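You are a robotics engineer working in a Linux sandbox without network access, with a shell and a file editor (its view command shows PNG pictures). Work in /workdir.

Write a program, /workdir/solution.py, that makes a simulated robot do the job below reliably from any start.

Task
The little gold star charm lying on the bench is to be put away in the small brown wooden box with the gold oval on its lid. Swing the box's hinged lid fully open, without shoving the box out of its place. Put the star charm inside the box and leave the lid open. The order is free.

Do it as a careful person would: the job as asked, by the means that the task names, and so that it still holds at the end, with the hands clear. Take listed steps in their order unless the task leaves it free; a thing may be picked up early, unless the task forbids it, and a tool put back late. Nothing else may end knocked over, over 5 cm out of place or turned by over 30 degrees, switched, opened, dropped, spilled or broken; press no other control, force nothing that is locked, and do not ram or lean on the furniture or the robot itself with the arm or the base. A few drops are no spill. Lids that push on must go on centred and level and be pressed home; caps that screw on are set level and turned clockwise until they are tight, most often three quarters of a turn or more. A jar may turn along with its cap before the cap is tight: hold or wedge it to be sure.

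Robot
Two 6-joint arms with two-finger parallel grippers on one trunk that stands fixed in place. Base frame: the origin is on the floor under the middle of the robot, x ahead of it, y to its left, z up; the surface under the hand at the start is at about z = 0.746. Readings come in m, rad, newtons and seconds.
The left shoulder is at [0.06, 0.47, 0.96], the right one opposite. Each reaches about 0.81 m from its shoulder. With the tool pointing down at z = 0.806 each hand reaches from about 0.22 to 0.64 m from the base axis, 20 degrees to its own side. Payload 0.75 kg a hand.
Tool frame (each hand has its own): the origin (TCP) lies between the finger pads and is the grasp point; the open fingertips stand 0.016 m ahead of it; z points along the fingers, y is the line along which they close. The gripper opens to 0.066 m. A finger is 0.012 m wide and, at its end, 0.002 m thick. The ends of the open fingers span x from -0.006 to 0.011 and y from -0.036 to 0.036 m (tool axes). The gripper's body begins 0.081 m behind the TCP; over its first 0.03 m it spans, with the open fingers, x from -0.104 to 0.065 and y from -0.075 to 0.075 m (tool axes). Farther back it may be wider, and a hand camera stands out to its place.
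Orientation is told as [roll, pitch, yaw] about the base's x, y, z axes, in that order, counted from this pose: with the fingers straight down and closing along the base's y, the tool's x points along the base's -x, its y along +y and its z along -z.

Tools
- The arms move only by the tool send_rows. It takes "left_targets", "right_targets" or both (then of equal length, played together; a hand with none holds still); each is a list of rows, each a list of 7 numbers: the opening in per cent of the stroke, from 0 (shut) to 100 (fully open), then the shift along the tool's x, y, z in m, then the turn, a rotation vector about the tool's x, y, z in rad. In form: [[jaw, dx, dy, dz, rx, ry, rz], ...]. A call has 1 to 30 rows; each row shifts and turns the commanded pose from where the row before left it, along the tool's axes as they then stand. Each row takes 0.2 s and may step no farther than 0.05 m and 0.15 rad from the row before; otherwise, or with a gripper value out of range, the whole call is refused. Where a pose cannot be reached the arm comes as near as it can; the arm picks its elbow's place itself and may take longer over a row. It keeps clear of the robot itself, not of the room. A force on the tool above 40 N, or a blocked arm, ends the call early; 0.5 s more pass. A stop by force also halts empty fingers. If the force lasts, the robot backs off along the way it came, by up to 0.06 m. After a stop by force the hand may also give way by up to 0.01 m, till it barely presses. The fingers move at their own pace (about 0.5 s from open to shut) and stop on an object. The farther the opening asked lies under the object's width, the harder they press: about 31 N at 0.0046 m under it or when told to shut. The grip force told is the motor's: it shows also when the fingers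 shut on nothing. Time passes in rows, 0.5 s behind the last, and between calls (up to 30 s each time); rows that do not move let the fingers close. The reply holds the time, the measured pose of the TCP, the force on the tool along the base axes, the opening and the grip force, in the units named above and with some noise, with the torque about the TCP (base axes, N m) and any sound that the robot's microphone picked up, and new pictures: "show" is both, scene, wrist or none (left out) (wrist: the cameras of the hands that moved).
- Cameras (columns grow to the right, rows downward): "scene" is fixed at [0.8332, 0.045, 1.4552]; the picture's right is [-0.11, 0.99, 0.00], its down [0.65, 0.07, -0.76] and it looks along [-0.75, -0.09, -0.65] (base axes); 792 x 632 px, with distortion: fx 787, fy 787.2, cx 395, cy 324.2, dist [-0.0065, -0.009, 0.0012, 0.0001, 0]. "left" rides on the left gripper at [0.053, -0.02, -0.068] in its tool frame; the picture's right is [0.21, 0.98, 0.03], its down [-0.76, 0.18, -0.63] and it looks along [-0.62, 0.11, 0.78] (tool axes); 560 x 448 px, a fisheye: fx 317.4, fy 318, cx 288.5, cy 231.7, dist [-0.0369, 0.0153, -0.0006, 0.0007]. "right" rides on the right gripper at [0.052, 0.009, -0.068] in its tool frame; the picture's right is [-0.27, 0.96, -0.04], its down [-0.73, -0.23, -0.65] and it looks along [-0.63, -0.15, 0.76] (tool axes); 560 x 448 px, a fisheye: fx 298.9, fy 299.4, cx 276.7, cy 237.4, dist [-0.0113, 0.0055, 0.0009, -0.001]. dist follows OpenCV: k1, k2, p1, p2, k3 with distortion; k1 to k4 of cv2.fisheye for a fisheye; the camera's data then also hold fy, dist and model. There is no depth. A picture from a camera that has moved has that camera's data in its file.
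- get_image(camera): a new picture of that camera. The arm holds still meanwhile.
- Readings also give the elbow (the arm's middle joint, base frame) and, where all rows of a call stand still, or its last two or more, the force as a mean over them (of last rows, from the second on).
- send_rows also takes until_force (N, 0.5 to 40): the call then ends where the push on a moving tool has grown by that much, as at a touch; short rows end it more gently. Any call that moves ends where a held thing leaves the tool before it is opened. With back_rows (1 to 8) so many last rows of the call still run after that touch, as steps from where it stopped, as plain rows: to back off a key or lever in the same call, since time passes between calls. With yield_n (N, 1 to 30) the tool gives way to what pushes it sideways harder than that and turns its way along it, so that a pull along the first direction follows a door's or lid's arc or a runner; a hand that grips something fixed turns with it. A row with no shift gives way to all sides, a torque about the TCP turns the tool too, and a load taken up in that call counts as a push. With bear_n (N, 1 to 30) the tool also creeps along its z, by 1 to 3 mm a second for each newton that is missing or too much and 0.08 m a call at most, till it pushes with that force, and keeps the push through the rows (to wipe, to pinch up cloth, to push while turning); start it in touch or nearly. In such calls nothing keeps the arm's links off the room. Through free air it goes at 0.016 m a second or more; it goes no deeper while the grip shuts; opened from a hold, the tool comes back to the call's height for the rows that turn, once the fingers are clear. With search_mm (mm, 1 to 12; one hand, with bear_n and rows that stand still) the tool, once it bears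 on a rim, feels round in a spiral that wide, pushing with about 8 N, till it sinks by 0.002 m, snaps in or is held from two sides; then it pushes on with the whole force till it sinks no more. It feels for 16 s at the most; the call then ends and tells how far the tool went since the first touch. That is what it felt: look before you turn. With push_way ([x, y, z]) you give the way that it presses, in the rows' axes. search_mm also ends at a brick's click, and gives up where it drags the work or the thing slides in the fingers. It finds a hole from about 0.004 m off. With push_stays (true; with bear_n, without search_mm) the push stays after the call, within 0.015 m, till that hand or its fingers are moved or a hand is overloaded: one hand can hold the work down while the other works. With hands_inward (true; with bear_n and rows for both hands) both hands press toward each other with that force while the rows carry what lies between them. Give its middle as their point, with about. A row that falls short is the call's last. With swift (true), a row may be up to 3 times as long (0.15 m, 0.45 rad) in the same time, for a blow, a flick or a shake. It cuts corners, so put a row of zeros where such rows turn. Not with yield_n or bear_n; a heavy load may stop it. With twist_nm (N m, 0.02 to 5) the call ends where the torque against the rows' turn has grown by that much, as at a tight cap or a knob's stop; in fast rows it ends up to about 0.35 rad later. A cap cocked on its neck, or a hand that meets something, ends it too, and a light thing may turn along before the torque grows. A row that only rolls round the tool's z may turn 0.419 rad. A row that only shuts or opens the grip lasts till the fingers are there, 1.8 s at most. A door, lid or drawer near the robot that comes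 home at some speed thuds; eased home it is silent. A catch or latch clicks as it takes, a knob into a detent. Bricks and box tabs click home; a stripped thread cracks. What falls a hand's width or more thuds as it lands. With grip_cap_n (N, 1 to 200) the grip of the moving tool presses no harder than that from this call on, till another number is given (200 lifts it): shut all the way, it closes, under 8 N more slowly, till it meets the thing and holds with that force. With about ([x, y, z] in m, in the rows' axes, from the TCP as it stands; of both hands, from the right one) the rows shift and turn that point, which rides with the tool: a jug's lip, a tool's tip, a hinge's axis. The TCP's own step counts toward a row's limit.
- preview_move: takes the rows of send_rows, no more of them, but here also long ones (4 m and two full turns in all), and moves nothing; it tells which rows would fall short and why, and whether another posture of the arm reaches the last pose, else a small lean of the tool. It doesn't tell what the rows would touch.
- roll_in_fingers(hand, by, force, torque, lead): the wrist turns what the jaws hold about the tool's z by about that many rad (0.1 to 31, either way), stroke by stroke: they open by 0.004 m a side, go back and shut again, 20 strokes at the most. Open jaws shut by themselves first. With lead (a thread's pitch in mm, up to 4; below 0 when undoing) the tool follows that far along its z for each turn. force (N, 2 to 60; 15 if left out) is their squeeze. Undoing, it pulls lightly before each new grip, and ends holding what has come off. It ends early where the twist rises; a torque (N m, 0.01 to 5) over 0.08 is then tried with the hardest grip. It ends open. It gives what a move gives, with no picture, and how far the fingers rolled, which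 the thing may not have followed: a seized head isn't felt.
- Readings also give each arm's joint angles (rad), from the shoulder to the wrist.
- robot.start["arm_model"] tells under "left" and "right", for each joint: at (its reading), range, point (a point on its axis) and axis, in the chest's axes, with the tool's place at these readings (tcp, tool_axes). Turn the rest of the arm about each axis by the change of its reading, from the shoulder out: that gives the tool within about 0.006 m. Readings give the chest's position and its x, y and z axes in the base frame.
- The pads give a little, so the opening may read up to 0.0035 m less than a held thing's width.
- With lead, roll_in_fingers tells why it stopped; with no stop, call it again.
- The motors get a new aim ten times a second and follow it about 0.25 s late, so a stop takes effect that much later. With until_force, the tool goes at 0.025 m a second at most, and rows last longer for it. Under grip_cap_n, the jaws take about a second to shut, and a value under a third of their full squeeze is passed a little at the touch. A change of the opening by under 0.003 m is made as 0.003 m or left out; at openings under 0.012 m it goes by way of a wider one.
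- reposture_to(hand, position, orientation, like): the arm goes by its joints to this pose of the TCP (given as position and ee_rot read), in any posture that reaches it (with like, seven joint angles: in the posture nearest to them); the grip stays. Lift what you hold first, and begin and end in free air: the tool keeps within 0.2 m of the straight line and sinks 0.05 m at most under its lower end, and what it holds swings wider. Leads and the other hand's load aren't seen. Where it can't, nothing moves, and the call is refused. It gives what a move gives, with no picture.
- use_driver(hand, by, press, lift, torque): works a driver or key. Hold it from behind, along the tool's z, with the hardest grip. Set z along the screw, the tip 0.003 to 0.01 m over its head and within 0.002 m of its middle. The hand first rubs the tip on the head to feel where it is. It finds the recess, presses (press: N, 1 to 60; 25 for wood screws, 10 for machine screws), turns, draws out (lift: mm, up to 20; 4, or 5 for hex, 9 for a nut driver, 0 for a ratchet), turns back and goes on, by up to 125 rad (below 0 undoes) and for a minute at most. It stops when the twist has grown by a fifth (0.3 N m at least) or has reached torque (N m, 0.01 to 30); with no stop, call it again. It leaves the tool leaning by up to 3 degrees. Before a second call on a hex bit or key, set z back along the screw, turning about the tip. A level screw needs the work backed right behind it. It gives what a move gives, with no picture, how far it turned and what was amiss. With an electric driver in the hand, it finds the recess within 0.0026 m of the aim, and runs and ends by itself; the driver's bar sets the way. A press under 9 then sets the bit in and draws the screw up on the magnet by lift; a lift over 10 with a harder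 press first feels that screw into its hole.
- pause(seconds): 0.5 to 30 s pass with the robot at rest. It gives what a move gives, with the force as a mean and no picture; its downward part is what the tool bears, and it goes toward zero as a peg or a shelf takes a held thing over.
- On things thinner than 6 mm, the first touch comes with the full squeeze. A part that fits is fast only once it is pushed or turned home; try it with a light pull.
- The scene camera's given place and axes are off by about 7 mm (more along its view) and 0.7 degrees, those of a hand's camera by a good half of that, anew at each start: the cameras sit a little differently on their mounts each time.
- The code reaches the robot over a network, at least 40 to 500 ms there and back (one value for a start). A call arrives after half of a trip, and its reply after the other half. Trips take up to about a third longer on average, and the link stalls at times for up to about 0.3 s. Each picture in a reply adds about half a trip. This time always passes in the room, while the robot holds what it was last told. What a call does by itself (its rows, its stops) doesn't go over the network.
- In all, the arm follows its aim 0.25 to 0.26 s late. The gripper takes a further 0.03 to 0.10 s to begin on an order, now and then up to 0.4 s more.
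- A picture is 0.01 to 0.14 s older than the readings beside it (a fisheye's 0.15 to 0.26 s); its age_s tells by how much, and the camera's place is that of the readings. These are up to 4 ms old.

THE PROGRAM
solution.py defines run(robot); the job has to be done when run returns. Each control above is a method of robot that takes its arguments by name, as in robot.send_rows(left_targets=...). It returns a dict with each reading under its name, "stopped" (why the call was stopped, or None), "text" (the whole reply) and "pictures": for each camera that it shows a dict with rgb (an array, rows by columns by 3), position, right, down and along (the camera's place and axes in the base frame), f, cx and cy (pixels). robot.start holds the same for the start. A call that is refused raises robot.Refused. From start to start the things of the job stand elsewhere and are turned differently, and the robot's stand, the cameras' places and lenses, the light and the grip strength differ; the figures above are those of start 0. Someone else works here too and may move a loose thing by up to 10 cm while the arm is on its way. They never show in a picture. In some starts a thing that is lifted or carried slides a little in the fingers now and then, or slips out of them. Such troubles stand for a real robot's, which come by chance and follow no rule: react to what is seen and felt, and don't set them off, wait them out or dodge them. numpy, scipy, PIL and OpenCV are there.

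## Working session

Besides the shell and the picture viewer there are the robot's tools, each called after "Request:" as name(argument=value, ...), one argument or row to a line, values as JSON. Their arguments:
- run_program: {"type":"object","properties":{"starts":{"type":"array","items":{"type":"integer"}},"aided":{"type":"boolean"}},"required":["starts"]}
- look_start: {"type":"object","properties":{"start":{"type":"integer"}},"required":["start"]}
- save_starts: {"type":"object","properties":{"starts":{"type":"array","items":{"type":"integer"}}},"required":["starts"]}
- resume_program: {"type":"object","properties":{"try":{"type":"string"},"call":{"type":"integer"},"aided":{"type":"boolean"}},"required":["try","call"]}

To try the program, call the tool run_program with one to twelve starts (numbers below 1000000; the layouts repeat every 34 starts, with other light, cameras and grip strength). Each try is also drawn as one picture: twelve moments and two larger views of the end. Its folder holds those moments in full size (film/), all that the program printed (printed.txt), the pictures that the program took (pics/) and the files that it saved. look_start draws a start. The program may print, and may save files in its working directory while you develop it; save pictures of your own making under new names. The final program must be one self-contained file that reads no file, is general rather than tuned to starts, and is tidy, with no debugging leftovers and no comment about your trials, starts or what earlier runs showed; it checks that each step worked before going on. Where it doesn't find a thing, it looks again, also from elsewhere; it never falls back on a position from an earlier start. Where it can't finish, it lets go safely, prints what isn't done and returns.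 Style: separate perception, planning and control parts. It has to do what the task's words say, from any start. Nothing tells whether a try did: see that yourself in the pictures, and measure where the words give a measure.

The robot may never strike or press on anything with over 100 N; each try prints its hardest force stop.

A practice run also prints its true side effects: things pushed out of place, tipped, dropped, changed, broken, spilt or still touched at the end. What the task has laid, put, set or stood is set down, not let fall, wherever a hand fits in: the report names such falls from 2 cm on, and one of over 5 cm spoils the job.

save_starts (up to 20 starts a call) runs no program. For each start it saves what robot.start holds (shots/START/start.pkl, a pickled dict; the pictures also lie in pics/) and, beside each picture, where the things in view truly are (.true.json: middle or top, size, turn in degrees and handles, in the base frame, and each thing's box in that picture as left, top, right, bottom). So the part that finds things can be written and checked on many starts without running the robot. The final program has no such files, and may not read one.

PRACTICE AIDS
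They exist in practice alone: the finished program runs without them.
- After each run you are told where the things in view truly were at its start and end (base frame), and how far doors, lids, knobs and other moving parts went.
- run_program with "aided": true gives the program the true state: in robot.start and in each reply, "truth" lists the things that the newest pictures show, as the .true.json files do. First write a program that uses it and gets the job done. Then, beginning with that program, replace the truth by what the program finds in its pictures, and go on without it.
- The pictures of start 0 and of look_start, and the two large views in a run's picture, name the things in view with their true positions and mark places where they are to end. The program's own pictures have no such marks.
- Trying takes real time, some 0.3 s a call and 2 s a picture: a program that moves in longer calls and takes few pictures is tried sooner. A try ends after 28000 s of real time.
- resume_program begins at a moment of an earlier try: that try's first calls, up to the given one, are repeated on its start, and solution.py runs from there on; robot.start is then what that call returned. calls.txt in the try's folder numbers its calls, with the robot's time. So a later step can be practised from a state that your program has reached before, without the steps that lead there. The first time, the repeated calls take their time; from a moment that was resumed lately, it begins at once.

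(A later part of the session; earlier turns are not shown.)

```bash
cd /workdir; wc -l src/*.py; cat src/00_head.py src/10_picture.py src/11_fingers.py
```

```text
   97 src/00_head.py
  155 src/10_picture.py
   60 src/11_fingers.py
  236 src/12_box.py
   41 src/14_track.py
  120 src/20_kin.py
  229 src/21_plan.py
  152 src/30_arm.py
  149 src/40_job.py
 1239 total
"""Open the wooden box's lid and put the gold star charm inside.

Perception fits models of the box, the star and the fingers to the pictures.
Planning picks the hand and the tool poses that reach and keep clear.
Control moves the soft arms there by eye and checks each step.
"""
import copy
import itertools
from dataclasses import dataclass, replace

import cv2
import numpy as np
from scipy.optimize import least_squares
from scipy.spatial.transform import Rotation

UP = np.array([0.0, 0.0, 1.0])
HANDS = ("left", "right")


def other_hand(hand):
    return HANDS[1 - HANDS.index(hand)]


# ================================================================== geometry

def unit(v):
    v = np.asarray(v, float)
    return v / (np.linalg.norm(v, axis=-1, keepdims=True) + 1e-12)


def turn(rotvec):
    return Rotation.from_rotvec(rotvec).as_matrix()


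def rotvec_of(matrix):
    return Rotation.from_matrix(matrix).as_rotvec()


def heading(yaw):
    return np.array([np.cos(yaw), np.sin(yaw), 0.0])


def level(v):
    return np.asarray(v) * [1.0, 1.0, 0.0]


@dataclass(frozen=True)
class Pose:
    """A frame: its origin and its axes (the columns)."""
    origin: np.ndarray
    axes: np.ndarray

    def to_world(self, points):
        return np.asarray(points) @ self.axes.T + self.origin

    def to_local(self, points):
        return (np.asarray(points) - self.origin) @ self.axes

    def inverse(self):
        return Pose(-self.origin @ self.axes, self.axes.T)

    def shifted(self, shift):
        return Pose(self.origin + shift, self.axes)

    def nudged(self, step):
        """Shifted by step[:3] and turned about its own origin by step[3:6]."""
        return Pose(self.origin + step[:3], turn(step[3:6]) @ self.axes)

    def __matmul__(self, other):
        return Pose(self.to_world(other.origin), self.axes @ other.axes)


@dataclass(frozen=True)
class Block:
    """A cuboid, given by its lowest and highest corner in a frame."""
    pose: Pose
    low: np.ndarray
    high: np.ndarray

    def corners(self):
        return self.pose.to_world(list(itertools.product(*zip(self.low, self.high))))

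    def distance(self, points):
        """How far the points lie outside; below zero inside."""
        local = self.pose.to_local(points)
        beyond = np.maximum(self.low - local, local - self.high)
        return np.linalg.norm(np.maximum(beyond, 0), axis=-1) + np.minimum(beyond.max(-1), 0)

    def entry(self, eye, points):
        """Where the lines from the eye (0) through the points (1) enter; inf if they miss."""
        start = self.pose.to_local(eye)
        way = self.pose.to_local(points) - start + 1e-12
        a, b = (self.low - start) / way, (self.high - start) / way
        near, far = np.minimum(a, b).max(-1), np.maximum(a, b).min(-1)
        return np.where((near < far) & (far > 0), near, np.inf)


# ================================================================ perception

BENCH_Z = 0.75  # rough height of the bench; the hand cameras measure the true one
BENCH_LOW, BENCH_HIGH = np.array([0.17, -0.45]), np.array([0.60, 0.45])  # the part searched


class Picture:
    """A picture with its camera and its colour maps (relative to the bench's colour)."""

    def __init__(self, data):
        axes = Rotation.from_matrix(np.column_stack([data["right"], data["down"], data["along"]]))
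        self.pose = Pose(np.array(data["position"], float), axes.as_matrix())
        self.focal = np.array([data["f"], data.get("fy", data["f"])])
        self.centre = np.array([data["cx"], data["cy"]])
        self.fisheye = data.get("model") == "fisheye"
        self.dist = np.array(data.get("dist", np.zeros(5)), float)
        self.size = np.array(data["rgb"].shape[1::-1])
        self.hidden = np.zeros(data["rgb"].shape[:2], np.float32)

        raw = cv2.GaussianBlur(np.asarray(data["rgb"], np.float32), (0, 0), 0.8)
        bench = self._bench_colour(raw)
        self.glare = cv2.erode((raw.min(2) > 249).astype(np.float32), np.ones((7, 7), np.uint8))
        self.rgb = raw / bench
        self.light = self.rgb.mean(2)
        log = np.log(self.rgb + 0.06)
        self.yellow, self.red = log[..., 1] - log[..., 2], log[..., 0] - log[..., 1]
        blue_lack = np.minimum(3 * np.log(bench[2] / (raw[..., 2] + 1)), 0.3)  # stands in where red is overexposed
        self.red = np.where(raw[..., 0] > 251, np.maximum(self.red, blue_lack), self.red)

    def _bench_colour(self, raw):
        grid = np.stack(np.meshgrid(np.arange(0.24, 0.52, 0.008), np.arange(-0.4, 0.4, 0.008), BENCH_Z), -1)
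        pixels = self.project(grid.reshape(-1, 3))
        pixels = pixels[self.inside(pixels)].astype(int)
        colours = raw[pixels[:, 1], pixels[:, 0]] if len(pixels) > 30 else raw[::8, ::8].reshape(-1, 3)
        darkest = colours.min(1)
        return np.median(colours[darkest >= 0.75 * np.percentile(darkest, 92)], axis=0) + 1e-3

    def seen_from(self, pose):
        """The same picture, with the camera taken to stand at this pose."""
        other = copy.copy(self)
        other.pose = pose
        return other

    def _distort(self, x, y):
        if self.fisheye:
            r2 = x * x + y * y
            gain = 1 + r2 * np.polyval(self.dist[3::-1], r2)
            return np.stack([x * gain, y * gain], -1)
        k1, k2, p1, p2, k3 = self.dist
        r2 = np.minimum(x * x + y * y, 1.0)
        gain = 1 + r2 * (k1 + r2 * (k2 + r2 * k3))
        return np.stack([x * gain + 2 * p1 * x * y + p2 * (r2 + 2 * x * x),
                         y * gain + 2 * p2 * x * y + p1 * (r2 + 2 * y * y)], -1)

    def project(self, points):
        x, y, z = np.moveaxis(self.pose.to_local(points), -1, 0)
        if self.fisheye:
            r = np.hypot(x, y) + 1e-12
            scale = np.arctan2(r, z) / r
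        else:
            scale = 1 / np.maximum(z, 1e-3)
        return self._distort(x * scale, y * scale) * self.focal + self.centre

    def ray(self, pixel):
        wanted = (np.asarray(pixel, float) - self.centre) / self.focal
        xy = wanted.copy()
        for _ in range(8):
            xy += wanted - self._distort(*xy)
        r = np.linalg.norm(xy) + 1e-12
        way = np.r_[xy * np.sin(r) / r, np.cos(r)] if self.fisheye else np.r_[xy, 1.0]
        return self.pose.axes @ unit(way)

    def on_level(self, pixel, z):
        """The point at height z that shows at this pixel."""
        ray = self.ray(pixel)
        return self.pose.origin + ray * (z - self.pose.origin[2]) / min(ray[2], -1e-3)

    def pixels_per_metre(self, point):
        return self.focal[0] / np.linalg.norm(point - self.pose.origin)

    def inside(self, pixels):
        ok = ((pixels >= 3) & (pixels <= self.size - 4)).all(-1)
        if self.fisheye:
            ok &= np.linalg.norm(pixels - self.centre, axis=-1) < 0.52 * self.size[0]
        return ok

    def shows(self, pixels):
        return self.inside(pixels) & (sample(self.hidden, pixels) < 0.5)


def sample(image, pixels):
    """Interpolated values of an image at an array of pixels."""
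    grid = np.asarray(pixels, np.float32).reshape(-1, pixels.shape[-2], 2)
    values = cv2.remap(image, grid, None, cv2.INTER_LINEAR, borderMode=cv2.BORDER_REPLICATE)
    return values.reshape(pixels.shape[:-1] + image.shape[2:])


@dataclass
class Edges:
    """Points on a model's edges, each with the edge's direction, its outer side and its kind."""
    points: np.ndarray
    along: np.ndarray
    outward: np.ndarray
    kinds: np.ndarray

    def __getitem__(self, keep):
        return Edges(self.points[keep], self.along[keep], self.outward[keep], self.kinds[keep])

    @staticmethod
    def of(points, along, outward, kind):
        return Edges(points, np.broadcast_to(along, points.shape), np.broadcast_to(outward, points.shape),
                     np.full(len(points), kind))

    @staticmethod
    def join(parts):
        return Edges(*(np.concatenate([getattr(p, name) for p in parts])
                       for name in ("points", "along", "outward", "kinds")))

    def in_picture(self, picture):
        """Their pixels and the outward normals there."""
        pixels = picture.project(self.points)
        along = unit(picture.project(self.points + 1e-4 * self.along) - pixels)
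        normals = along[:, ::-1] * [1, -1]
        outward = picture.project(self.points + 1e-4 * self.outward) - pixels
        return pixels, normals * np.sign((normals * outward).sum(1, keepdims=True))


def seek_edges(picture, edges, strength_of, reach):
    """Search across each edge point for the picture's edge.

    Gives the pixels found, the normals, the distances and the strengths (1 and more is a clear edge).
    """
    pixels, normals = edges.in_picture(picture)
    steps = np.linspace(-reach, reach, 41)

    def across(image, offset):
        return sample(image, pixels[:, None] + normals[:, None] * (steps + offset)[None, :, None])

    strength = strength_of(across, edges.kinds)
    best = (strength * np.exp(-0.5 * (steps / reach) ** 2)).argmax(1)
    peak = strength[np.arange(len(best)), best] * (np.abs(steps[best]) < reach)
    return pixels + normals * steps[best][:, None], normals, steps[best], peak


def robust_fit(misses_of, weights, state, spread, scale):
    """The state that makes the misses (pixels) small, held near zero by its expected spread."""
    for _ in range(4):
        misses = misses_of(state)
        slopes = np.column_stack([(misses_of(state + 1e-3 * step) - misses) / 1e-3 for step in np.diag(spread)])
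        w = weights / (1 + (misses / scale) ** 2) ** 2 / scale ** 2 / 4
        state = state - spread * np.linalg.solve(slopes.T @ (slopes * w[:, None]) + np.eye(len(state)),
                                                 slopes.T @ (w * misses) + state / spread)
    return state


# ---- the fingers, in the tool frame; y counts from the pad outward

FINGERTIP = np.array([0.0022, 0.0, 0.016])
FINGER_END = np.array([[0.0072, 0.0021, 0.016], [0.0072, 0.0001, 0.016],
                       [-0.0027, 0.0001, 0.016], [-0.0027, 0.0021, 0.016]])
FINGER_FLARE = np.array([[0.197, 0.437, -1], [0.197, 0.1, -1], [-0.356, 0.1, -1], [-0.356, 0.437, -1]])


def finger_section(width, side, back):
    """The four corners of a finger's cross-section so far behind its end."""
    return (FINGER_END + back * FINGER_FLARE + [0, width / 2, 0]) * [1, side, 1]


def finger_edges(width):
    parts = []
    for side in (-1, 1):
        end, rear = finger_section(width, side, 0), finger_section(width, side, 0.03)
        for a, b, count, outward in ((rear[0], end[0], 16, [1.0, 0, 0]), (end[1], end[2], 8, [0, -side, 0.0]),
                                     (end[2], rear[2], 16, [0, -side, 0.0])):
            parts.append(Edges.of(a + np.linspace(0.1, 0.9, count)[:, None] * (b - a), unit(b - a), outward, "finger"))
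    return Edges.join(parts)


def fit_camera_mount(picture, width):
    """Where a hand camera truly sits, from how it sees the fingers; the picture is in the tool frame.

    Gives the camera's pose and the share of the fingers' outline that agrees with it.
    """
    edges, given = finger_edges(width), picture.pose

    def contrast(shift):
        pixels, normals = edges.in_picture(picture.seen_from(given.shifted(shift)))
        outer, inner = (sample(picture.light, pixels + k * normals) for k in (4, -4))
        return np.mean((outer - inner) / (outer + inner + 0.1))

    def strength_of(across, _):
        return (across(picture.light, 1) - across(picture.light, -1)) / 0.08

    shift = max(itertools.product(np.arange(-0.012, 0.0121, 0.002), repeat=3), key=contrast)
    state, spread = np.r_[shift, 0, 0, 0], np.array([0.004] * 3 + [0.004] * 3)
    for reach in (8, 5, 3, 2):
        found, normals, _, strength = seek_edges(picture.seen_from(given.nudged(state)), edges, strength_of, reach)

        def misses_of(step):
            return ((picture.seen_from(given.nudged(step)).project(edges.points) - found) * normals).sum(1)

        weights = np.clip(strength, 0, 1)
        state = robust_fit(misses_of, weights, state, spread, 0.45 * reach)
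    return given.nudged(state), float(np.mean(weights * (np.abs(misses_of(state)) < 1.0)))


def finger_mask(picture, width):
    """Where the fingers hide the view; the picture is in the tool frame."""
    mask = np.zeros(picture.hidden.shape, np.uint8)
    for side, back in itertools.product((-1, 1), np.arange(0, 0.075, 0.005)):
        corners = np.vstack([finger_section(width, side, back), finger_section(width, side, back + 0.005)])
        cv2.fillConvexPoly(mask, cv2.convexHull(picture.project(corners).astype(np.int32)), 1)
    return cv2.dilate(mask, cv2.getStructuringElement(cv2.MORPH_ELLIPSE, (9, 9))).astype(np.float32)
```

```bash
cd /workdir; cat src/12_box.py src/14_track.py
```

```text
# ---- the box. Its frame stands on the bench under its middle, with x toward the tab.
#      The lid's frame lies in the hinge.

BODY = np.array([-0.0425, -0.06, 0.0]), np.array([0.0425, 0.06, 0.062])
HINGE = np.array([-0.0425, 0.0, 0.064])
LID = np.array([0.0, -0.0602, -0.002]), np.array([0.0853, 0.0602, 0.0083])
TAB = np.array([0.085, -0.007, 0.0]), np.array([0.095, 0.007, 0.004])
CRANK = np.array([0.056, 0.015, 0.026]), np.array([0.076, 0.023, 0.034])
OVAL = np.array([0.0225, 0.036])
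DOT = np.array([0.0062, 0.0066])
ROUNDING = {"body": 0.0006, "lid": 0.0033, "tab": 0.001}
FULLY_OPEN = np.radians(100)


@dataclass(frozen=True)
class Box:
    pose: Pose
    angle: float  # of the lid
    score: float = 0.0  # share of the model's edges that the picture bore out

    @property
    def front(self):
        return self.pose.axes[:, 0]

    @property
    def side(self):
        return self.pose.axes[:, 1]

    @property
    def lid(self):
        return self.pose @ Pose(HINGE, turn([0, -self.angle, 0]))

    @property
    def tab(self):
        return self.lid.to_world((TAB[0] + TAB[1]) / 2)

    @property
    def yaw(self):
        return np.arctan2(self.front[1], self.front[0])

    def blocks(self):
        lid = self.lid
        return {"body": Block(self.pose, *BODY), "lid": Block(lid, *LID), "tab": Block(lid, *TAB)}

    def nudged(self, step):
        return Box(self.pose.nudged(step), self.angle + step[6])


def outline_edges(block, eye, rounding, spacing, kind):
    """Points on the outline of a cuboid with rounded edges."""
    low, high = block.low + rounding, block.high - rounding
    local_eye = block.pose.to_local(eye)
    facing = np.array([local_eye < low, local_eye > high])
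    parts = []
    for k, a, b in itertools.product(range(3), (0, 1), (0, 1)):
        i, j = (k + 1) % 3, (k + 2) % 3
        if facing[a, i] == facing[b, j]:
            continue
        count = max(1, int((high[k] - low[k]) / spacing))
        points = np.empty((count, 3))
        points[:, i], points[:, j] = (low, high)[a][i], (low, high)[b][j]
        points[:, k] = low[k] + (high[k] - low[k]) * (np.arange(count) + 0.5) / count
        outward = unit(np.cross(np.eye(3)[k], points[0] - local_eye))
        outward *= np.sign(outward @ (points[0] - (low + high) / 2))
        parts.append(Edges.of(block.pose.to_world(points + rounding * outward), block.pose.axes[:, k],
                              block.pose.axes @ outward, kind))
    return Edges.join(parts)


def inlay_edges(lid, radii, count, kind):
    """Points on a gold ellipse in the middle of the lid's top."""
    t = np.arange(count) * 2 * np.pi / count
    outward = np.column_stack([radii[0] * np.cos(t), radii[1] * np.sin(t), 0 * t])
    along = np.column_stack([-radii[0] * np.sin(t), radii[1] * np.cos(t), 0 * t])
    middle = [(LID[0][0] + LID[1][0]) / 2, 0, LID[1][2]]
    return Edges.of(lid.to_world(outward + middle), unit(along) @ lid.axes.T, unit(outward) @ lid.axes.T, kind)


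def box_edges(picture, box):
    """The edges of the box that this picture should show."""
    eye, blocks, lid = picture.pose.origin, box.blocks(), box.lid
    parts = []
    for name, block in blocks.items():
        edges = outline_edges(block, eye, ROUNDING[name], 0.002 if name == "tab" else 0.004, name)
        beside = edges.points + 0.002 * edges.outward
        keep = np.ones(len(beside), bool)
        for other in blocks.keys() - {name}:
            keep &= blocks[other].entry(eye, beside) > (1.02 if name == "tab" else 1e3)
        parts.append(edges[keep])
    if unit(lid.to_local(eye) - LID[1] * [0.5, 0, 1])[2] > 0.25:
        parts += [inlay_edges(lid, OVAL, 48, "oval"), inlay_edges(lid, DOT, 12, "dot")]
    edges = Edges.join(parts)
    return edges[picture.shows(picture.project(edges.points))]


def box_edge_strength(picture, box):
    """How to tell the box's edges: wood against the rest, gold lines on wood, the tab's rim."""
    green = np.ascontiguousarray(picture.rgb[..., 1:].mean(2))
    line = max(2.0, 0.0015 * picture.pixels_per_metre(box.lid.origin))

    def strength_of(across, kinds):
        contrast = np.linalg.norm(across(picture.rgb, 1) - across(picture.rgb, -1), axis=-1)
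        sharp = np.sqrt(contrast / 0.05)
        wood = np.clip((across(picture.red, -2.5) - across(picture.red, 2.5)) / 0.08, 0, 1)
        oval = (across(green, 0) - np.maximum(across(green, -line), across(green, line))) / 0.03
        dot = (across(green, -1) - across(green, 1)) / 0.04
        kinds = kinds[:, None]
        return np.select([kinds == "oval", kinds == "dot", kinds == "tab"], [oval, dot, sharp], wood * sharp)

    return strength_of


def fit_box(picture, guess, spread, reaches=(12, 8, 5, 3, 2.5)):
    """Pull a guess of the box onto the picture's edges."""
    state = np.zeros(7)
    strength_of = box_edge_strength(picture, guess)
    for reach in reaches:
        box = guess.nudged(state)
        edges = box_edges(picture, box)
        if len(edges.points) < 25:
            return replace(guess, score=0.0)
        found, normals, _, strength = seek_edges(picture, edges, strength_of, reach)
        on_body = (edges.kinds == "body")[:, None]
        local = np.where(on_body, box.pose.to_local(edges.points), box.lid.to_local(edges.points))

        def misses_of(step):
            moved = guess.nudged(step)
            points = np.where(on_body, moved.pose.to_world(local), moved.lid.to_world(local))
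            return ((picture.project(points) - found) * normals).sum(1)

        weights = np.clip(strength, 0, 1)
        state = robust_fit(misses_of, weights, state, spread, 0.45 * reach)
    expected = len(weights) + 10 - 0.7 * sample(picture.glare, picture.project(edges.points)).sum()
    score = (weights * np.exp(-0.5 * (misses_of(state) / 1.2) ** 2)).sum() / expected
    box = guess.nudged(state)
    return replace(box, score=float(score + min(0.0, box.angle + 0.03)))


def wood_map(picture, shrink):
    """A small map: +1 on wood, -1 on other things, about 0 where the robot or glare may hide the box."""
    wood = np.clip((picture.red - 0.11) / 0.05, -1, 1)
    wood[picture.glare > 0.5] = -0.1
    wood[((picture.light < 0.33) & (wood < 0.5)) | (picture.hidden > 0.5)] = 0
    return cv2.resize(wood, None, fx=1 / shrink, fy=1 / shrink, interpolation=cv2.INTER_AREA)


def slide_onto_wood(picture, wood, shrink, box, slack):
    """Move a guess across the view, by up to slack (m), to where its silhouette covers most wood."""
    middle = box.pose.to_world([0, 0, 0.05])
    room = int(min(slack * picture.pixels_per_metre(middle), 150) / shrink) + 1
    shape = np.zeros((wood.shape[0] + 2 * room, wood.shape[1] + 2 * room), np.uint8)
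    for name in ("body", "lid"):
        corners = box.blocks()[name].corners()
        pixels = picture.project((corners[:, None] + corners[None]).reshape(-1, 3) / 2)
        cv2.fillConvexPoly(shape, cv2.convexHull((16 * (pixels / shrink + room - 0.4)).astype(np.int32)), 1, shift=4)
    x, y, w, h = cv2.boundingRect(shape)
    if w == 0:
        return -np.inf, box
    window = np.pad(wood, 2 * room)[y:y + h + 2 * room, x:x + w + 2 * room]
    cover = cv2.matchTemplate(window, shape[y:y + h, x:x + w].astype(np.float32), cv2.TM_CCORR)
    _, best, _, place = cv2.minMaxLoc(cover)
    pixel = picture.project(middle) + (np.array(place) - room) * shrink
    moved = picture.pose.origin + picture.ray(pixel) * np.linalg.norm(middle - picture.pose.origin)
    if abs(moved[2] - middle[2]) > 0.01 and picture.ray(pixel)[2] < -0.6:
        moved = picture.on_level(pixel, middle[2])
    return best, replace(box, pose=box.pose.shifted(moved - middle))


def best_box(picture, guesses, slack, spread, tries):
    """The best fit from the first guess and from those whose silhouettes suit the picture most."""
    shrink = 4 if picture.fisheye else 2
    wood = wood_map(picture, shrink)
    slid = sorted((slide_onto_wood(picture, wood, shrink, g, slack) for g in guesses), key=lambda s: -s[0])
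    fits = [fit_box(picture, box, spread) for box in guesses[:1] + [box for _, box in slid[:tries]]]
    return max(fits, key=lambda box: box.score, default=None)


def brass_evidence(picture, box):
    """How clearly the tab and the crank's shaft stand out where this guess has them."""
    blocks = box.blocks()
    evidence = 0.0
    for frame, middle, aside in ((box.lid, [0.0915, 0, 0.004], 0.015), (box.pose, [0.066, 0.019, 0.03], 0.012)):
        points = frame.to_world(np.array(middle) + np.outer([0, -aside, aside], [0, 1, 0]))
        pixels = picture.project(points)
        covered = min(blocks[name].entry(picture.pose.origin, points[:1])[0] for name in ("body", "lid")) < 1
        if picture.shows(pixels).all() and not covered:
            gold, left, right = sample(picture.yellow - picture.red, pixels)
            evidence += np.clip(gold - max(left, right), -0.1, 0.4)
    return evidence


def right_way_round(picture, box, spread):
    """A shut box has the same outline from both sides: choose the side that has the tab."""
    if box.angle > 0.35:
        return box
    turned = Box(box.pose @ upright(np.zeros(3), np.pi), 0.0)
    return max((box, fit_box(picture, turned, spread)), key=lambda b: b.score + brass_evidence(picture, b))


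def box_spread(tilt, lid=0.25):
    """How far off a guess may be, given the doubt (rad) about the camera's tilt and the lid's angle."""
    return np.array([0.03, 0.03, 0.015, tilt, tilt, 0.2, lid])


def upright(origin, yaw):
    return Pose(np.asarray(origin, float), turn(yaw * UP))


def on_bench(point):
    return bool((point[:2] > BENCH_LOW).all() and (point[:2] < BENCH_HIGH).all())


def find_box(picture, spread, angles):
    """Search the whole picture for the box, with its lid near one of these angles."""
    mask = cv2.morphologyEx((picture.red > 0.12).astype(np.uint8), cv2.MORPH_OPEN, np.ones((5, 5), np.uint8))
    _, _, stats, middles = cv2.connectedComponentsWithStats(mask)
    guesses = []
    for area, pixel in zip(stats[1:, cv2.CC_STAT_AREA], middles[1:]):
        middle = picture.on_level(pixel, BENCH_Z + 0.04)
        if on_bench(middle) and area > 0.003 * picture.pixels_per_metre(middle) ** 2:
            guesses += [Box(upright(middle - 0.04 * UP, yaw), angle)
                        for yaw in np.radians(np.arange(0, 360, 12)) for angle in angles]
    box = best_box(picture, guesses, 0.04, spread, 16)
    return right_way_round(picture, box, spread) if box and box.score > 0.4 else None


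def refind_box(picture, box, spread):
    """Look for the box where it last was, else in the whole picture."""
    guesses = [box.nudged(np.array([0, 0, rise, 0, 0, yaw, 0])) for yaw in (0, -0.08, 0.08) for rise in (0, -0.012, 0.012)]
    seen = best_box(picture, guesses, 0.05, spread, 4)
    enough = 0.52 - 0.4 * picture.glare.mean()
    if seen.score < enough:
        seen = find_box(picture, spread, [box.angle])
    return seen if seen and seen.score >= enough else None


# ---- keeping track

ZERO_SPREAD = [0.025, 0.015, 0.015, 0.07, 0.04, 0.04]  # how far each joint may stand from its reading


class BoxTracker:
    """A Kalman filter over the box's place and the joints' true zeros, fed by the hand cameras."""

    def __init__(self, models, box):
        self.models = models
        self.box = replace(box, pose=upright(box.pose.origin, box.yaw))
        self.covariance = np.diag(np.r_[ZERO_SPREAD, ZERO_SPREAD, 0.012, 0.012, 0.01, 0.015] ** 2)
        self.calibrated = set()

    def update(self, hand, joints, seen):
        model, first = self.models[hand], 6 * HANDS.index(hand)
        middle = Pose(seen.pose.to_local(seen.lid.to_world(LID[1] * [0.5, 0, 1])), np.eye(3))
        in_hand = model.pose_at(joints).inverse() @ seen.pose @ middle
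        place, drift = self.box.pose, [0.002, 0.002, 0.0005, 0.015]
        allowed = 1.0 if hand in self.calibrated else 4.0
        if (np.linalg.norm(level(seen.pose.origin - place.origin)) > 0.012 * allowed
                or seen.front @ self.box.front < np.cos(0.08 * allowed)):
            place, drift = upright(level(seen.pose.origin) + place.origin * UP, seen.yaw), [0.1, 0.1, 0.0005, 0.5]
        self.covariance += np.diag(np.r_[np.full(12, 0.0015), drift] ** 2)
        whitening = np.linalg.inv(np.linalg.cholesky(self.covariance))

        def place_after(step):
            return place.nudged(np.r_[step[12:15], 0, 0, step[15]])

        def misses(step):
            by_hand, by_box = model.pose_at(joints + step[first:first + 6]) @ in_hand, place_after(step) @ middle
            return np.r_[whitening @ step, (by_hand.origin - by_box.origin) / 0.0004,
                         rotvec_of(by_hand.axes @ by_box.axes.T) / 0.01]

        fit = least_squares(misses, np.zeros(16), method="lm")
        self.covariance = np.linalg.inv(fit.jac.T @ fit.jac)
        model.zeros = model.zeros + fit.x[first:first + 6]
        self.box = replace(seen, pose=place_after(fit.x))
        self.calibrated.add(hand)
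```

```bash
cd /workdir; cat src/20_kin.py src/21_plan.py
```

```text
# ================================================================== planning
# A hand's pose is that of its fingertips: the tool's axes, set midway between the fingers' ends.

TIP_IN_TOOL = Pose(FINGERTIP, np.eye(3))
STROKE = 0.066
FORCE_LIMIT = 40  # the reading at which the robot ends a move
HAND_PARTS = [([-0.038, -0.077, -0.125], [0.038, 0.077, -0.079]),  # the fingers' rail
              ([-0.107, -0.023, -0.145], [-0.030, 0.023, -0.084]),  # the housing on its back
              ([-0.035, -0.035, -0.230], [0.035, 0.035, -0.125])]   # the wrist
LINK_RADIUS = 0.04


def tool_axes(camera_side, pointing):
    """Tool axes whose z points this way and whose x, the camera's side, is nearest to that way."""
    z = unit(pointing)
    y = unit(np.cross(z, camera_side))
    return np.column_stack([np.cross(y, z), y, z])


def backed_off(pose, distance):
    return pose.shifted(-distance * pose.axes[:, 2])


def between(a, b, step=0.02, angle_step=0.1):
    """Poses along the straight way from a to b, without a."""
    spin = rotvec_of(b.axes @ a.axes.T)
    count = int(max(np.linalg.norm(b.origin - a.origin) / step, np.linalg.norm(spin) / angle_step)) + 1
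    return [a.nudged(np.r_[b.origin - a.origin, spin] * k / count) for k in range(1, count + 1)]


def skin(low, high, spacing=0.02):
    """Points on the faces of a cuboid."""
    grid = np.array(list(itertools.product(*(np.linspace(a, b, int((b - a) / spacing) + 2)
                                             for a, b in zip(low, high)))))
    return grid[(np.isclose(grid, low) | np.isclose(grid, high)).any(1)]


class ArmModel:
    """An arm's kinematics and shape, and how far each joint truly stands from where it is read.

    Joints: the waist's heading, the upper arm's lean, the elbow's bend, the wrist's roll, pitch and roll.
    """

    def __init__(self, start, hand, camera):
        told = start["arm_model"][hand]
        shoulder, elbow, wrist = np.array(told["point"])[[1, 3, 5]]
        self.hand = hand
        self.shoulder = np.array(start["chest position"]) + shoulder
        self.upper, self.fore = np.linalg.norm(elbow - shoulder), np.linalg.norm(wrist - elbow)
        self.wrist_to_tip = FINGERTIP + UP * np.linalg.norm(told["tcp"] - wrist)
        self.most_pitch, self.most_roll = np.array(told["range"])[5:, 1]
        self.zeros = np.zeros(6)
        self.parts = HAND_PARTS + [([0.03, camera[1] - 0.018, -0.11], camera + [0.015, 0.018, 0.013])]
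        self.bulk = np.vstack([skin(*part) for part in self.parts]) - FINGERTIP
        self.finger = np.vstack([finger_section(0, 1, back) for back in np.arange(0, 0.096, 0.005)]) - FINGERTIP

    def elbow(self, joints):
        return self.shoulder + self.upper * (np.sin(joints[1]) * heading(joints[0]) + np.cos(joints[1]) * UP)

    def forward(self, joints):
        forearm = Rotation.from_euler("ZY", [joints[0], joints[1] + joints[2]]).as_matrix()
        axes = forearm @ Rotation.from_euler("ZYZ", joints[3:]).as_matrix()
        return Pose(self.elbow(joints) + self.fore * forearm[:, 2] + axes @ self.wrist_to_tip, axes)

    def inverse(self, pose):
        """Beyond reach, the elbow's bend comes out as zero."""
        x, y, z = pose.to_world(-self.wrist_to_tip) - self.shoulder
        a, b = self.upper, self.fore
        bend = np.arccos(np.clip((x * x + y * y + z * z - a * a - b * b) / (2 * a * b), -1, 1))
        lean = np.arctan2(np.hypot(x, y), z) - np.arctan2(b * np.sin(bend), a + b * np.cos(bend))
        waist = np.arctan2(y, x)
        wrist = Rotation.from_euler("ZY", [waist, lean + bend]).as_matrix().T @ pose.axes
        return np.array([waist, lean, bend, np.arctan2(wrist[1, 2], wrist[0, 2]),
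                         np.arccos(np.clip(wrist[2, 2], -1, 1)), np.arctan2(wrist[2, 1], -wrist[2, 0])])

    def pose_at(self, joints):
        """The true pose at these readings of the joints."""
        return self.forward(joints + self.zeros)

    def joints_for(self, pose):
        return self.inverse(pose) - self.zeros

    def leeway(self, joints):
        """How far (rad) the arm is from being stretched, from a straight wrist and from its stops."""
        _, _, bend, twist, pitch, roll = joints
        return np.array([bend - 0.15, 2.6 - bend, 1.9 - abs(twist), pitch - 0.15,
                         self.most_pitch - pitch, self.most_roll - abs(roll)])

    def strain(self, pose):
        """A cost that grows as the leeway shrinks; inf where too little is left for corrections."""
        leeway = self.leeway(self.joints_for(pose))
        return np.inf if leeway.min() < 0.17 else float(((0.25 / leeway) ** 2).sum())

    def hand_points(self, width):
        finger = self.finger + [0, width / 2, 0]
        return np.vstack([finger, finger * [1, -1, 1], self.bulk])

    def clearance(self, pose, width, obstacles):
        """The least room around the arm, less what a point is uncertain by so far from the fingertips."""
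        local = self.hand_points(width)
        links = np.linspace(pose.to_world(-self.wrist_to_tip), self.elbow(self.inverse(pose)), 12)
        points = np.vstack([pose.to_world(local), links])
        margins = np.r_[0.09 * (np.linalg.norm(local[:, [0, 2]], axis=1) - 0.035),
                        np.full(len(links), LINK_RADIUS + 0.02)]
        return float(min((obstacle.distance(points) - margins).min() for obstacle in obstacles))

    def blocks(self, pose, width):
        """The arm as an obstacle to the other one."""
        tool = pose @ TIP_IN_TOOL.inverse()
        blocks = [Block(tool, *map(np.array, part)) for part in self.parts]
        for back in (0.0, 0.032, 0.064):
            corners = np.vstack([finger_section(width, side, back + k) for side in (-1, 1) for k in (0, 0.032)])
            blocks.append(Block(tool, corners.min(0), corners.max(0)))
        elbow = self.elbow(self.inverse(pose))
        for end in (self.shoulder, pose.to_world(-self.wrist_to_tip)):
            frame = Pose(elbow, tool_axes(UP + level(elbow - end), end - elbow))
            blocks.append(Block(frame, np.full(3, -LINK_RADIUS), LINK_RADIUS + UP * np.linalg.norm(end - elbow)))
        return blocks


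# ---- what is in the way

WORLD = Pose(np.zeros(3), np.eye(3))
PLATFORM = Block(WORLD, np.array([-0.3, -0.62, 0.7]), np.array([0.19, 0.62, 0.838]))  # the robot's own
CRANK_SWEEP = np.array([0.04, -0.024, 0.006]), np.array([0.078, 0.024, 0.04])
WALL, FLOOR = 0.005, 0.03
FIGURE = np.array([-0.013, -0.015, FLOOR]), np.array([0.013, 0.015, 0.057])  # stands in the box's middle


def surroundings(box):
    bench = Block(WORLD, np.array([0.15, -2, 0]), np.array([2, 2, box.pose.origin[2]]))
    return [bench, PLATFORM]


def obstacles_with(box):
    blocks = box.blocks()
    return surroundings(box) + [blocks["body"], blocks["lid"], Block(box.pose, *CRANK_SWEEP)]


def crowding(clearance, wanted):
    return np.inf if clearance < 0 else 3 * max(0.0, 1 - clearance / wanted) ** 2


def cramping(model, pose, width, box):
    """A cost for coming near the bench or the platform, or low over the bench's back, where other things stand."""
    x, _, z = (pose.to_world(model.bulk) - box.pose.origin[2] * UP).T
    lowness = np.clip((x - 0.38) / 0.08, 0, 1) * np.clip((0.15 - z) / 0.06, 0, None) ** 2
    return 3 * lowness.max() + crowding(model.clearance(pose, width, surroundings(box)), 0.02)


def cheapest(options, rough_cost, extra_cost):
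    """The option whose two costs add up least, and that sum; the extra one is slow to work out."""
    best, least = None, np.inf
    for cost, option in sorted(((rough_cost(o), o) for o in options), key=lambda pair: pair[0]):
        if cost >= least:
            break
        cost += extra_cost(option)
        if cost < least:
            best, least = option, cost
    return best, least


def leaning_axes(leans, headings=12, rolls=8):
    """Tool axes that point down with these leans, all around and rolled every way."""
    for lean in leans:
        for way, roll in itertools.product(range(headings if lean else 1), range(rolls)):
            yield (turn(lean * heading(2 * np.pi * way / headings))
                   @ tool_axes(heading(2 * np.pi * roll / rolls), -UP))


def lean_of(pose):
    return float(np.arccos(np.clip(-pose.axes[2, 2], -1, 1)))


# ---- ways through the air

def rest_pose(model):
    side = np.sign(model.shoulder[1])
    return Pose(np.array([0.37, 0.44 * side, BENCH_Z + 0.29]), tool_axes([-1, 0, 0], -UP))


def plan_view(model, target, distance, obstacles):
    """A pose whose fingers point at the target from this far, so that the camera sees it between them."""
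    poses = (backed_off(Pose(target, axes), distance) for axes in leaning_axes((0, 0.2, 0.4, 0.6, 0.8)))
    return cheapest(poses, lambda pose: model.strain(pose) + 3 * lean_of(pose) ** 2 + 0.2 * pose.axes[0, 0],
                    lambda pose: crowding(model.clearance(pose, STROKE, obstacles) - 0.01, 0.03))[0]


def plan_route(model, start, goal, width, obstacles):
    """Joint angles that lead from one pose to another, arching over what is in the way; None if none do."""
    a, b = model.joints_for(start), model.joints_for(goal)
    share = np.linspace(0, 1, int(np.abs(b - a).max() / 0.08) + 10)[1:, None]
    wanted = min(0.03, *(model.clearance(pose, width, obstacles) - 0.003 for pose in (start, goal)))
    best, most = None, min(wanted, 0.0) - 0.002
    for arch in (0, 0.08, 0.16, 0.28, 0.42):
        way = a + share * (b - a) + arch * np.sqrt(np.abs(np.sin(np.pi * share))) * [0, -1, 0, 0, 0.3, 0]
        clearance = min(model.clearance(model.pose_at(joints), width, obstacles) for joints in way)
        if clearance >= wanted:
            return way
        if clearance > most:
            best, most = way, clearance
    return best


# ---- the lid

PINCH = np.array([0.0915, 0.0, 0.002])  # in the lid's frame
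TAB_OPENING = 0.036
APPROACH = 0.04
WALL_TOUCH = np.array([0.0355, 0.06, 0.045])  # in the box's frame
BESIDE_TAB = 0.2, 0.004, 0.006  # a straddle's swing, out and aside where its fingers are clear of the box


@dataclass(frozen=True)
class Stroke:
    """A pinch on the tab's two sides, with which the hand turns along with the lid for a stretch."""
    hand: str
    camera_side: int  # 1: the camera is on the box's front side
    slant: float      # the hand's lean along the hinge ...
    lean: float       # ... and toward the box's front, as it takes the tab
    begin: float      # the lid's angles
    end: float

    def pose(self, box, angle):
        """The hand's pose at this angle of the lid."""
        axes = turn([0, self.begin - angle, 0]) @ turn([self.slant, 0, 0]) @ turn([0, self.lean, 0])
        axes = box.pose.axes @ axes @ tool_axes([self.camera_side, 0, 0], -UP)
        return Pose(replace(box, angle=angle).lid.to_world(PINCH) + axes @ [0.001 * self.camera_side, 0, 0.003], axes)

    def awkwardness(self):
        """Slanted jaws hold worse, and fingers square to the lid may graze its front edge."""
        return 25 * self.slant ** 2 + 12 * max(0.0, 0.5 - self.lean - self.begin) ** 2 + 0.5 * (self.camera_side < 0)


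def strokes(hands, begin, ends):
    leans = [lean for lean in np.arange(-0.3, 1.06, 0.125) if 0.15 < lean + begin < 2.2]
    for hand, side, slant, lean, end in itertools.product(hands, (1, -1), (0, -0.15, 0.15, -0.3, 0.3), leans, ends):
        yield Stroke(hand, side, slant, lean, begin, end)


def plan_stroke(models, box, poses):
    """The next stroke toward the lid's stop: a long one, by a hand that has little to turn from its pose."""
    way = FULLY_OPEN + 0.01 - box.angle

    def stages(stroke):
        on_arc = [stroke.pose(box, angle) for angle in np.linspace(stroke.begin, stroke.end, 4)]
        return on_arc + [backed_off(on_arc[0], APPROACH), backed_off(on_arc[-1], APPROACH)]

    def effort(stroke):
        to_turn = np.linalg.norm(rotvec_of(poses[stroke.hand].axes.T @ stroke.pose(box, box.angle).axes))
        return (max(models[stroke.hand].strain(pose) + lean_of(pose) ** 2 for pose in stages(stroke))
                + stroke.awkwardness() + 0.7 * way / (stroke.end - stroke.begin) + 0.1 * to_turn)

    def tightness(stroke):
        return max(cramping(models[stroke.hand], pose, TAB_OPENING, box) for pose in stages(stroke))

    return cheapest(strokes(models, box.angle, box.angle + way / np.array([1, 2, 3, 5])), effort, tightness)[0]


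@dataclass(frozen=True)
class Straddle:
    """A wide grip with one finger on the tab and the other's tip on a side wall of the box.

    Twisting it lifts the lid out of its catch, with no pull on the box. The fingers' ends are too close
    together for it, so they reach well below the tab, which thus meets a wider gap.
    """
    hand: str
    camera_side: int
    wall: int  # the side of the box, along its y

    def pose(self, box, swing=0.0, out=0.0, aside=0.0, up=0.0):
        """The hand's pose in the grip; or with the tab's finger swung forward, and out, aside and up from there."""
        rear = 2 if self.camera_side > 0 else 1
        lean = np.arctan(abs(FINGER_FLARE[rear, 0])) + 0.02
        axes = (Rotation.from_euler("ZXY", [self.wall * (0.11 + swing), self.wall * 0.09, lean]).as_matrix()
                @ tool_axes([self.camera_side, 0, 0], -UP))
        corner = finger_section(STROKE, -self.wall * self.camera_side, 0)[rear] - FINGERTIP
        place = (WALL_TOUCH + [out, aside, up]) * [1, self.wall, 1]
        return box.pose @ Pose(place - axes @ corner, axes)

    def way_in(self, box):
        """From beside the tab: the one finger comes to lean on the wall, then the other swings in."""
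        swing = BESIDE_TAB[0]
        return [self.pose(box, swing, aside=0.002)] + [self.pose(box, share * swing, aside=0.002 * share - 0.003)
                                                       for share in np.linspace(1, 0, 6)]

    def way_out(self, box, pose):
        """From the twisted grip: back to the first tilt, then straight off the box's front."""
        level_again = self.twisted(box, pose, rotvec_of(self.pose(box).axes @ pose.axes.T) @ self.axis(box))
        return [level_again.shifted(0.002 * UP), level_again.shifted(0.003 * UP + 0.017 * box.front)]

    def axis(self, box):
        return -self.wall * box.front

    def twisted(self, box, pose, angle):
        pivot = pose.to_world([0, -self.wall * self.camera_side * STROKE / 2, 0])
        spin = turn(angle * self.axis(box))
        return Pose(pivot + spin @ (pose.origin - pivot), spin @ pose.axes)


@dataclass(frozen=True)
class Hold:
    """Shut fingertips set on the lid just in front of the hinge, where pressing holds the box but not the lid."""
    hand: str
    axes: np.ndarray
    end: int  # of the hinge, along the box's y

    def pose(self, box):
        corners = (np.vstack([finger_section(0, side, 0) for side in (-1, 1)]) - FINGERTIP) @ self.axes.T
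        lowest = np.average(corners, axis=0, weights=np.exp(-corners[:, 2] / 0.0005))
        return Pose(box.lid.to_world([0.008, 0.05 * self.end, LID[1][2]]) - lowest, self.axes)


def firmest_press(joints):
    """The most force (N) to press down with, such that friction on top of it stays under the robot's limit."""
    friction = 8 + 10 / np.sin(joints[2] / 2 + 1e-6)
    return float(np.sqrt(np.clip((FORCE_LIMIT - 2) ** 2 - friction ** 2, 0, 25 ** 2)))


def plan_unlatch(models, box):
    """A straddle for one hand and a hold for the other, clear of each other; None if there are none."""
    def cost_of(hand, poses, width):
        cost = max(models[hand].strain(pose) for pose in poses)
        return cost if np.isinf(cost) else cost + cramping(models[hand], poses[0], width, box)

    pairs = []
    for (twister, holder), wall in itertools.product((HANDS, HANDS[::-1]), (1, -1)):
        twists, holds = [], []
        for straddle in (Straddle(twister, 1, wall), Straddle(twister, -1, wall)):
            pose = straddle.pose(box)
            poses = [straddle.pose(box, *BESIDE_TAB), straddle.pose(box, *BESIDE_TAB, up=APPROACH),
                     pose, straddle.twisted(box, pose, 0.16)]
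            twists.append((cost_of(twister, poses, STROKE), straddle, models[twister].blocks(pose, STROKE)))
        for axes in leaning_axes((0, 0.2, 0.4, 0.6, 0.8, 1.0)) if min(t[0] for t in twists) < np.inf else ():
            hold = Hold(holder, axes, -wall)
            pose = hold.pose(box)
            weakness = 0.4 * (25 - firmest_press(models[holder].inverse(pose)))
            cost = cost_of(holder, [pose, backed_off(pose, APPROACH)], 0) + lean_of(pose) ** 2 + weakness
            holds.append((cost, hold, pose))
        pairs += itertools.product(*([o for o in options if np.isfinite(o[0])] for options in (twists, holds)))

    def closeness(pair):
        (_, _, blocks), (_, hold, pose) = pair
        return crowding(models[hold.hand].clearance(pose, 0, blocks), 0.025)

    pair, _ = cheapest(pairs, lambda pair: pair[0][0] + pair[1][0], closeness)
    return pair and (pair[0][1], pair[1][1])
```

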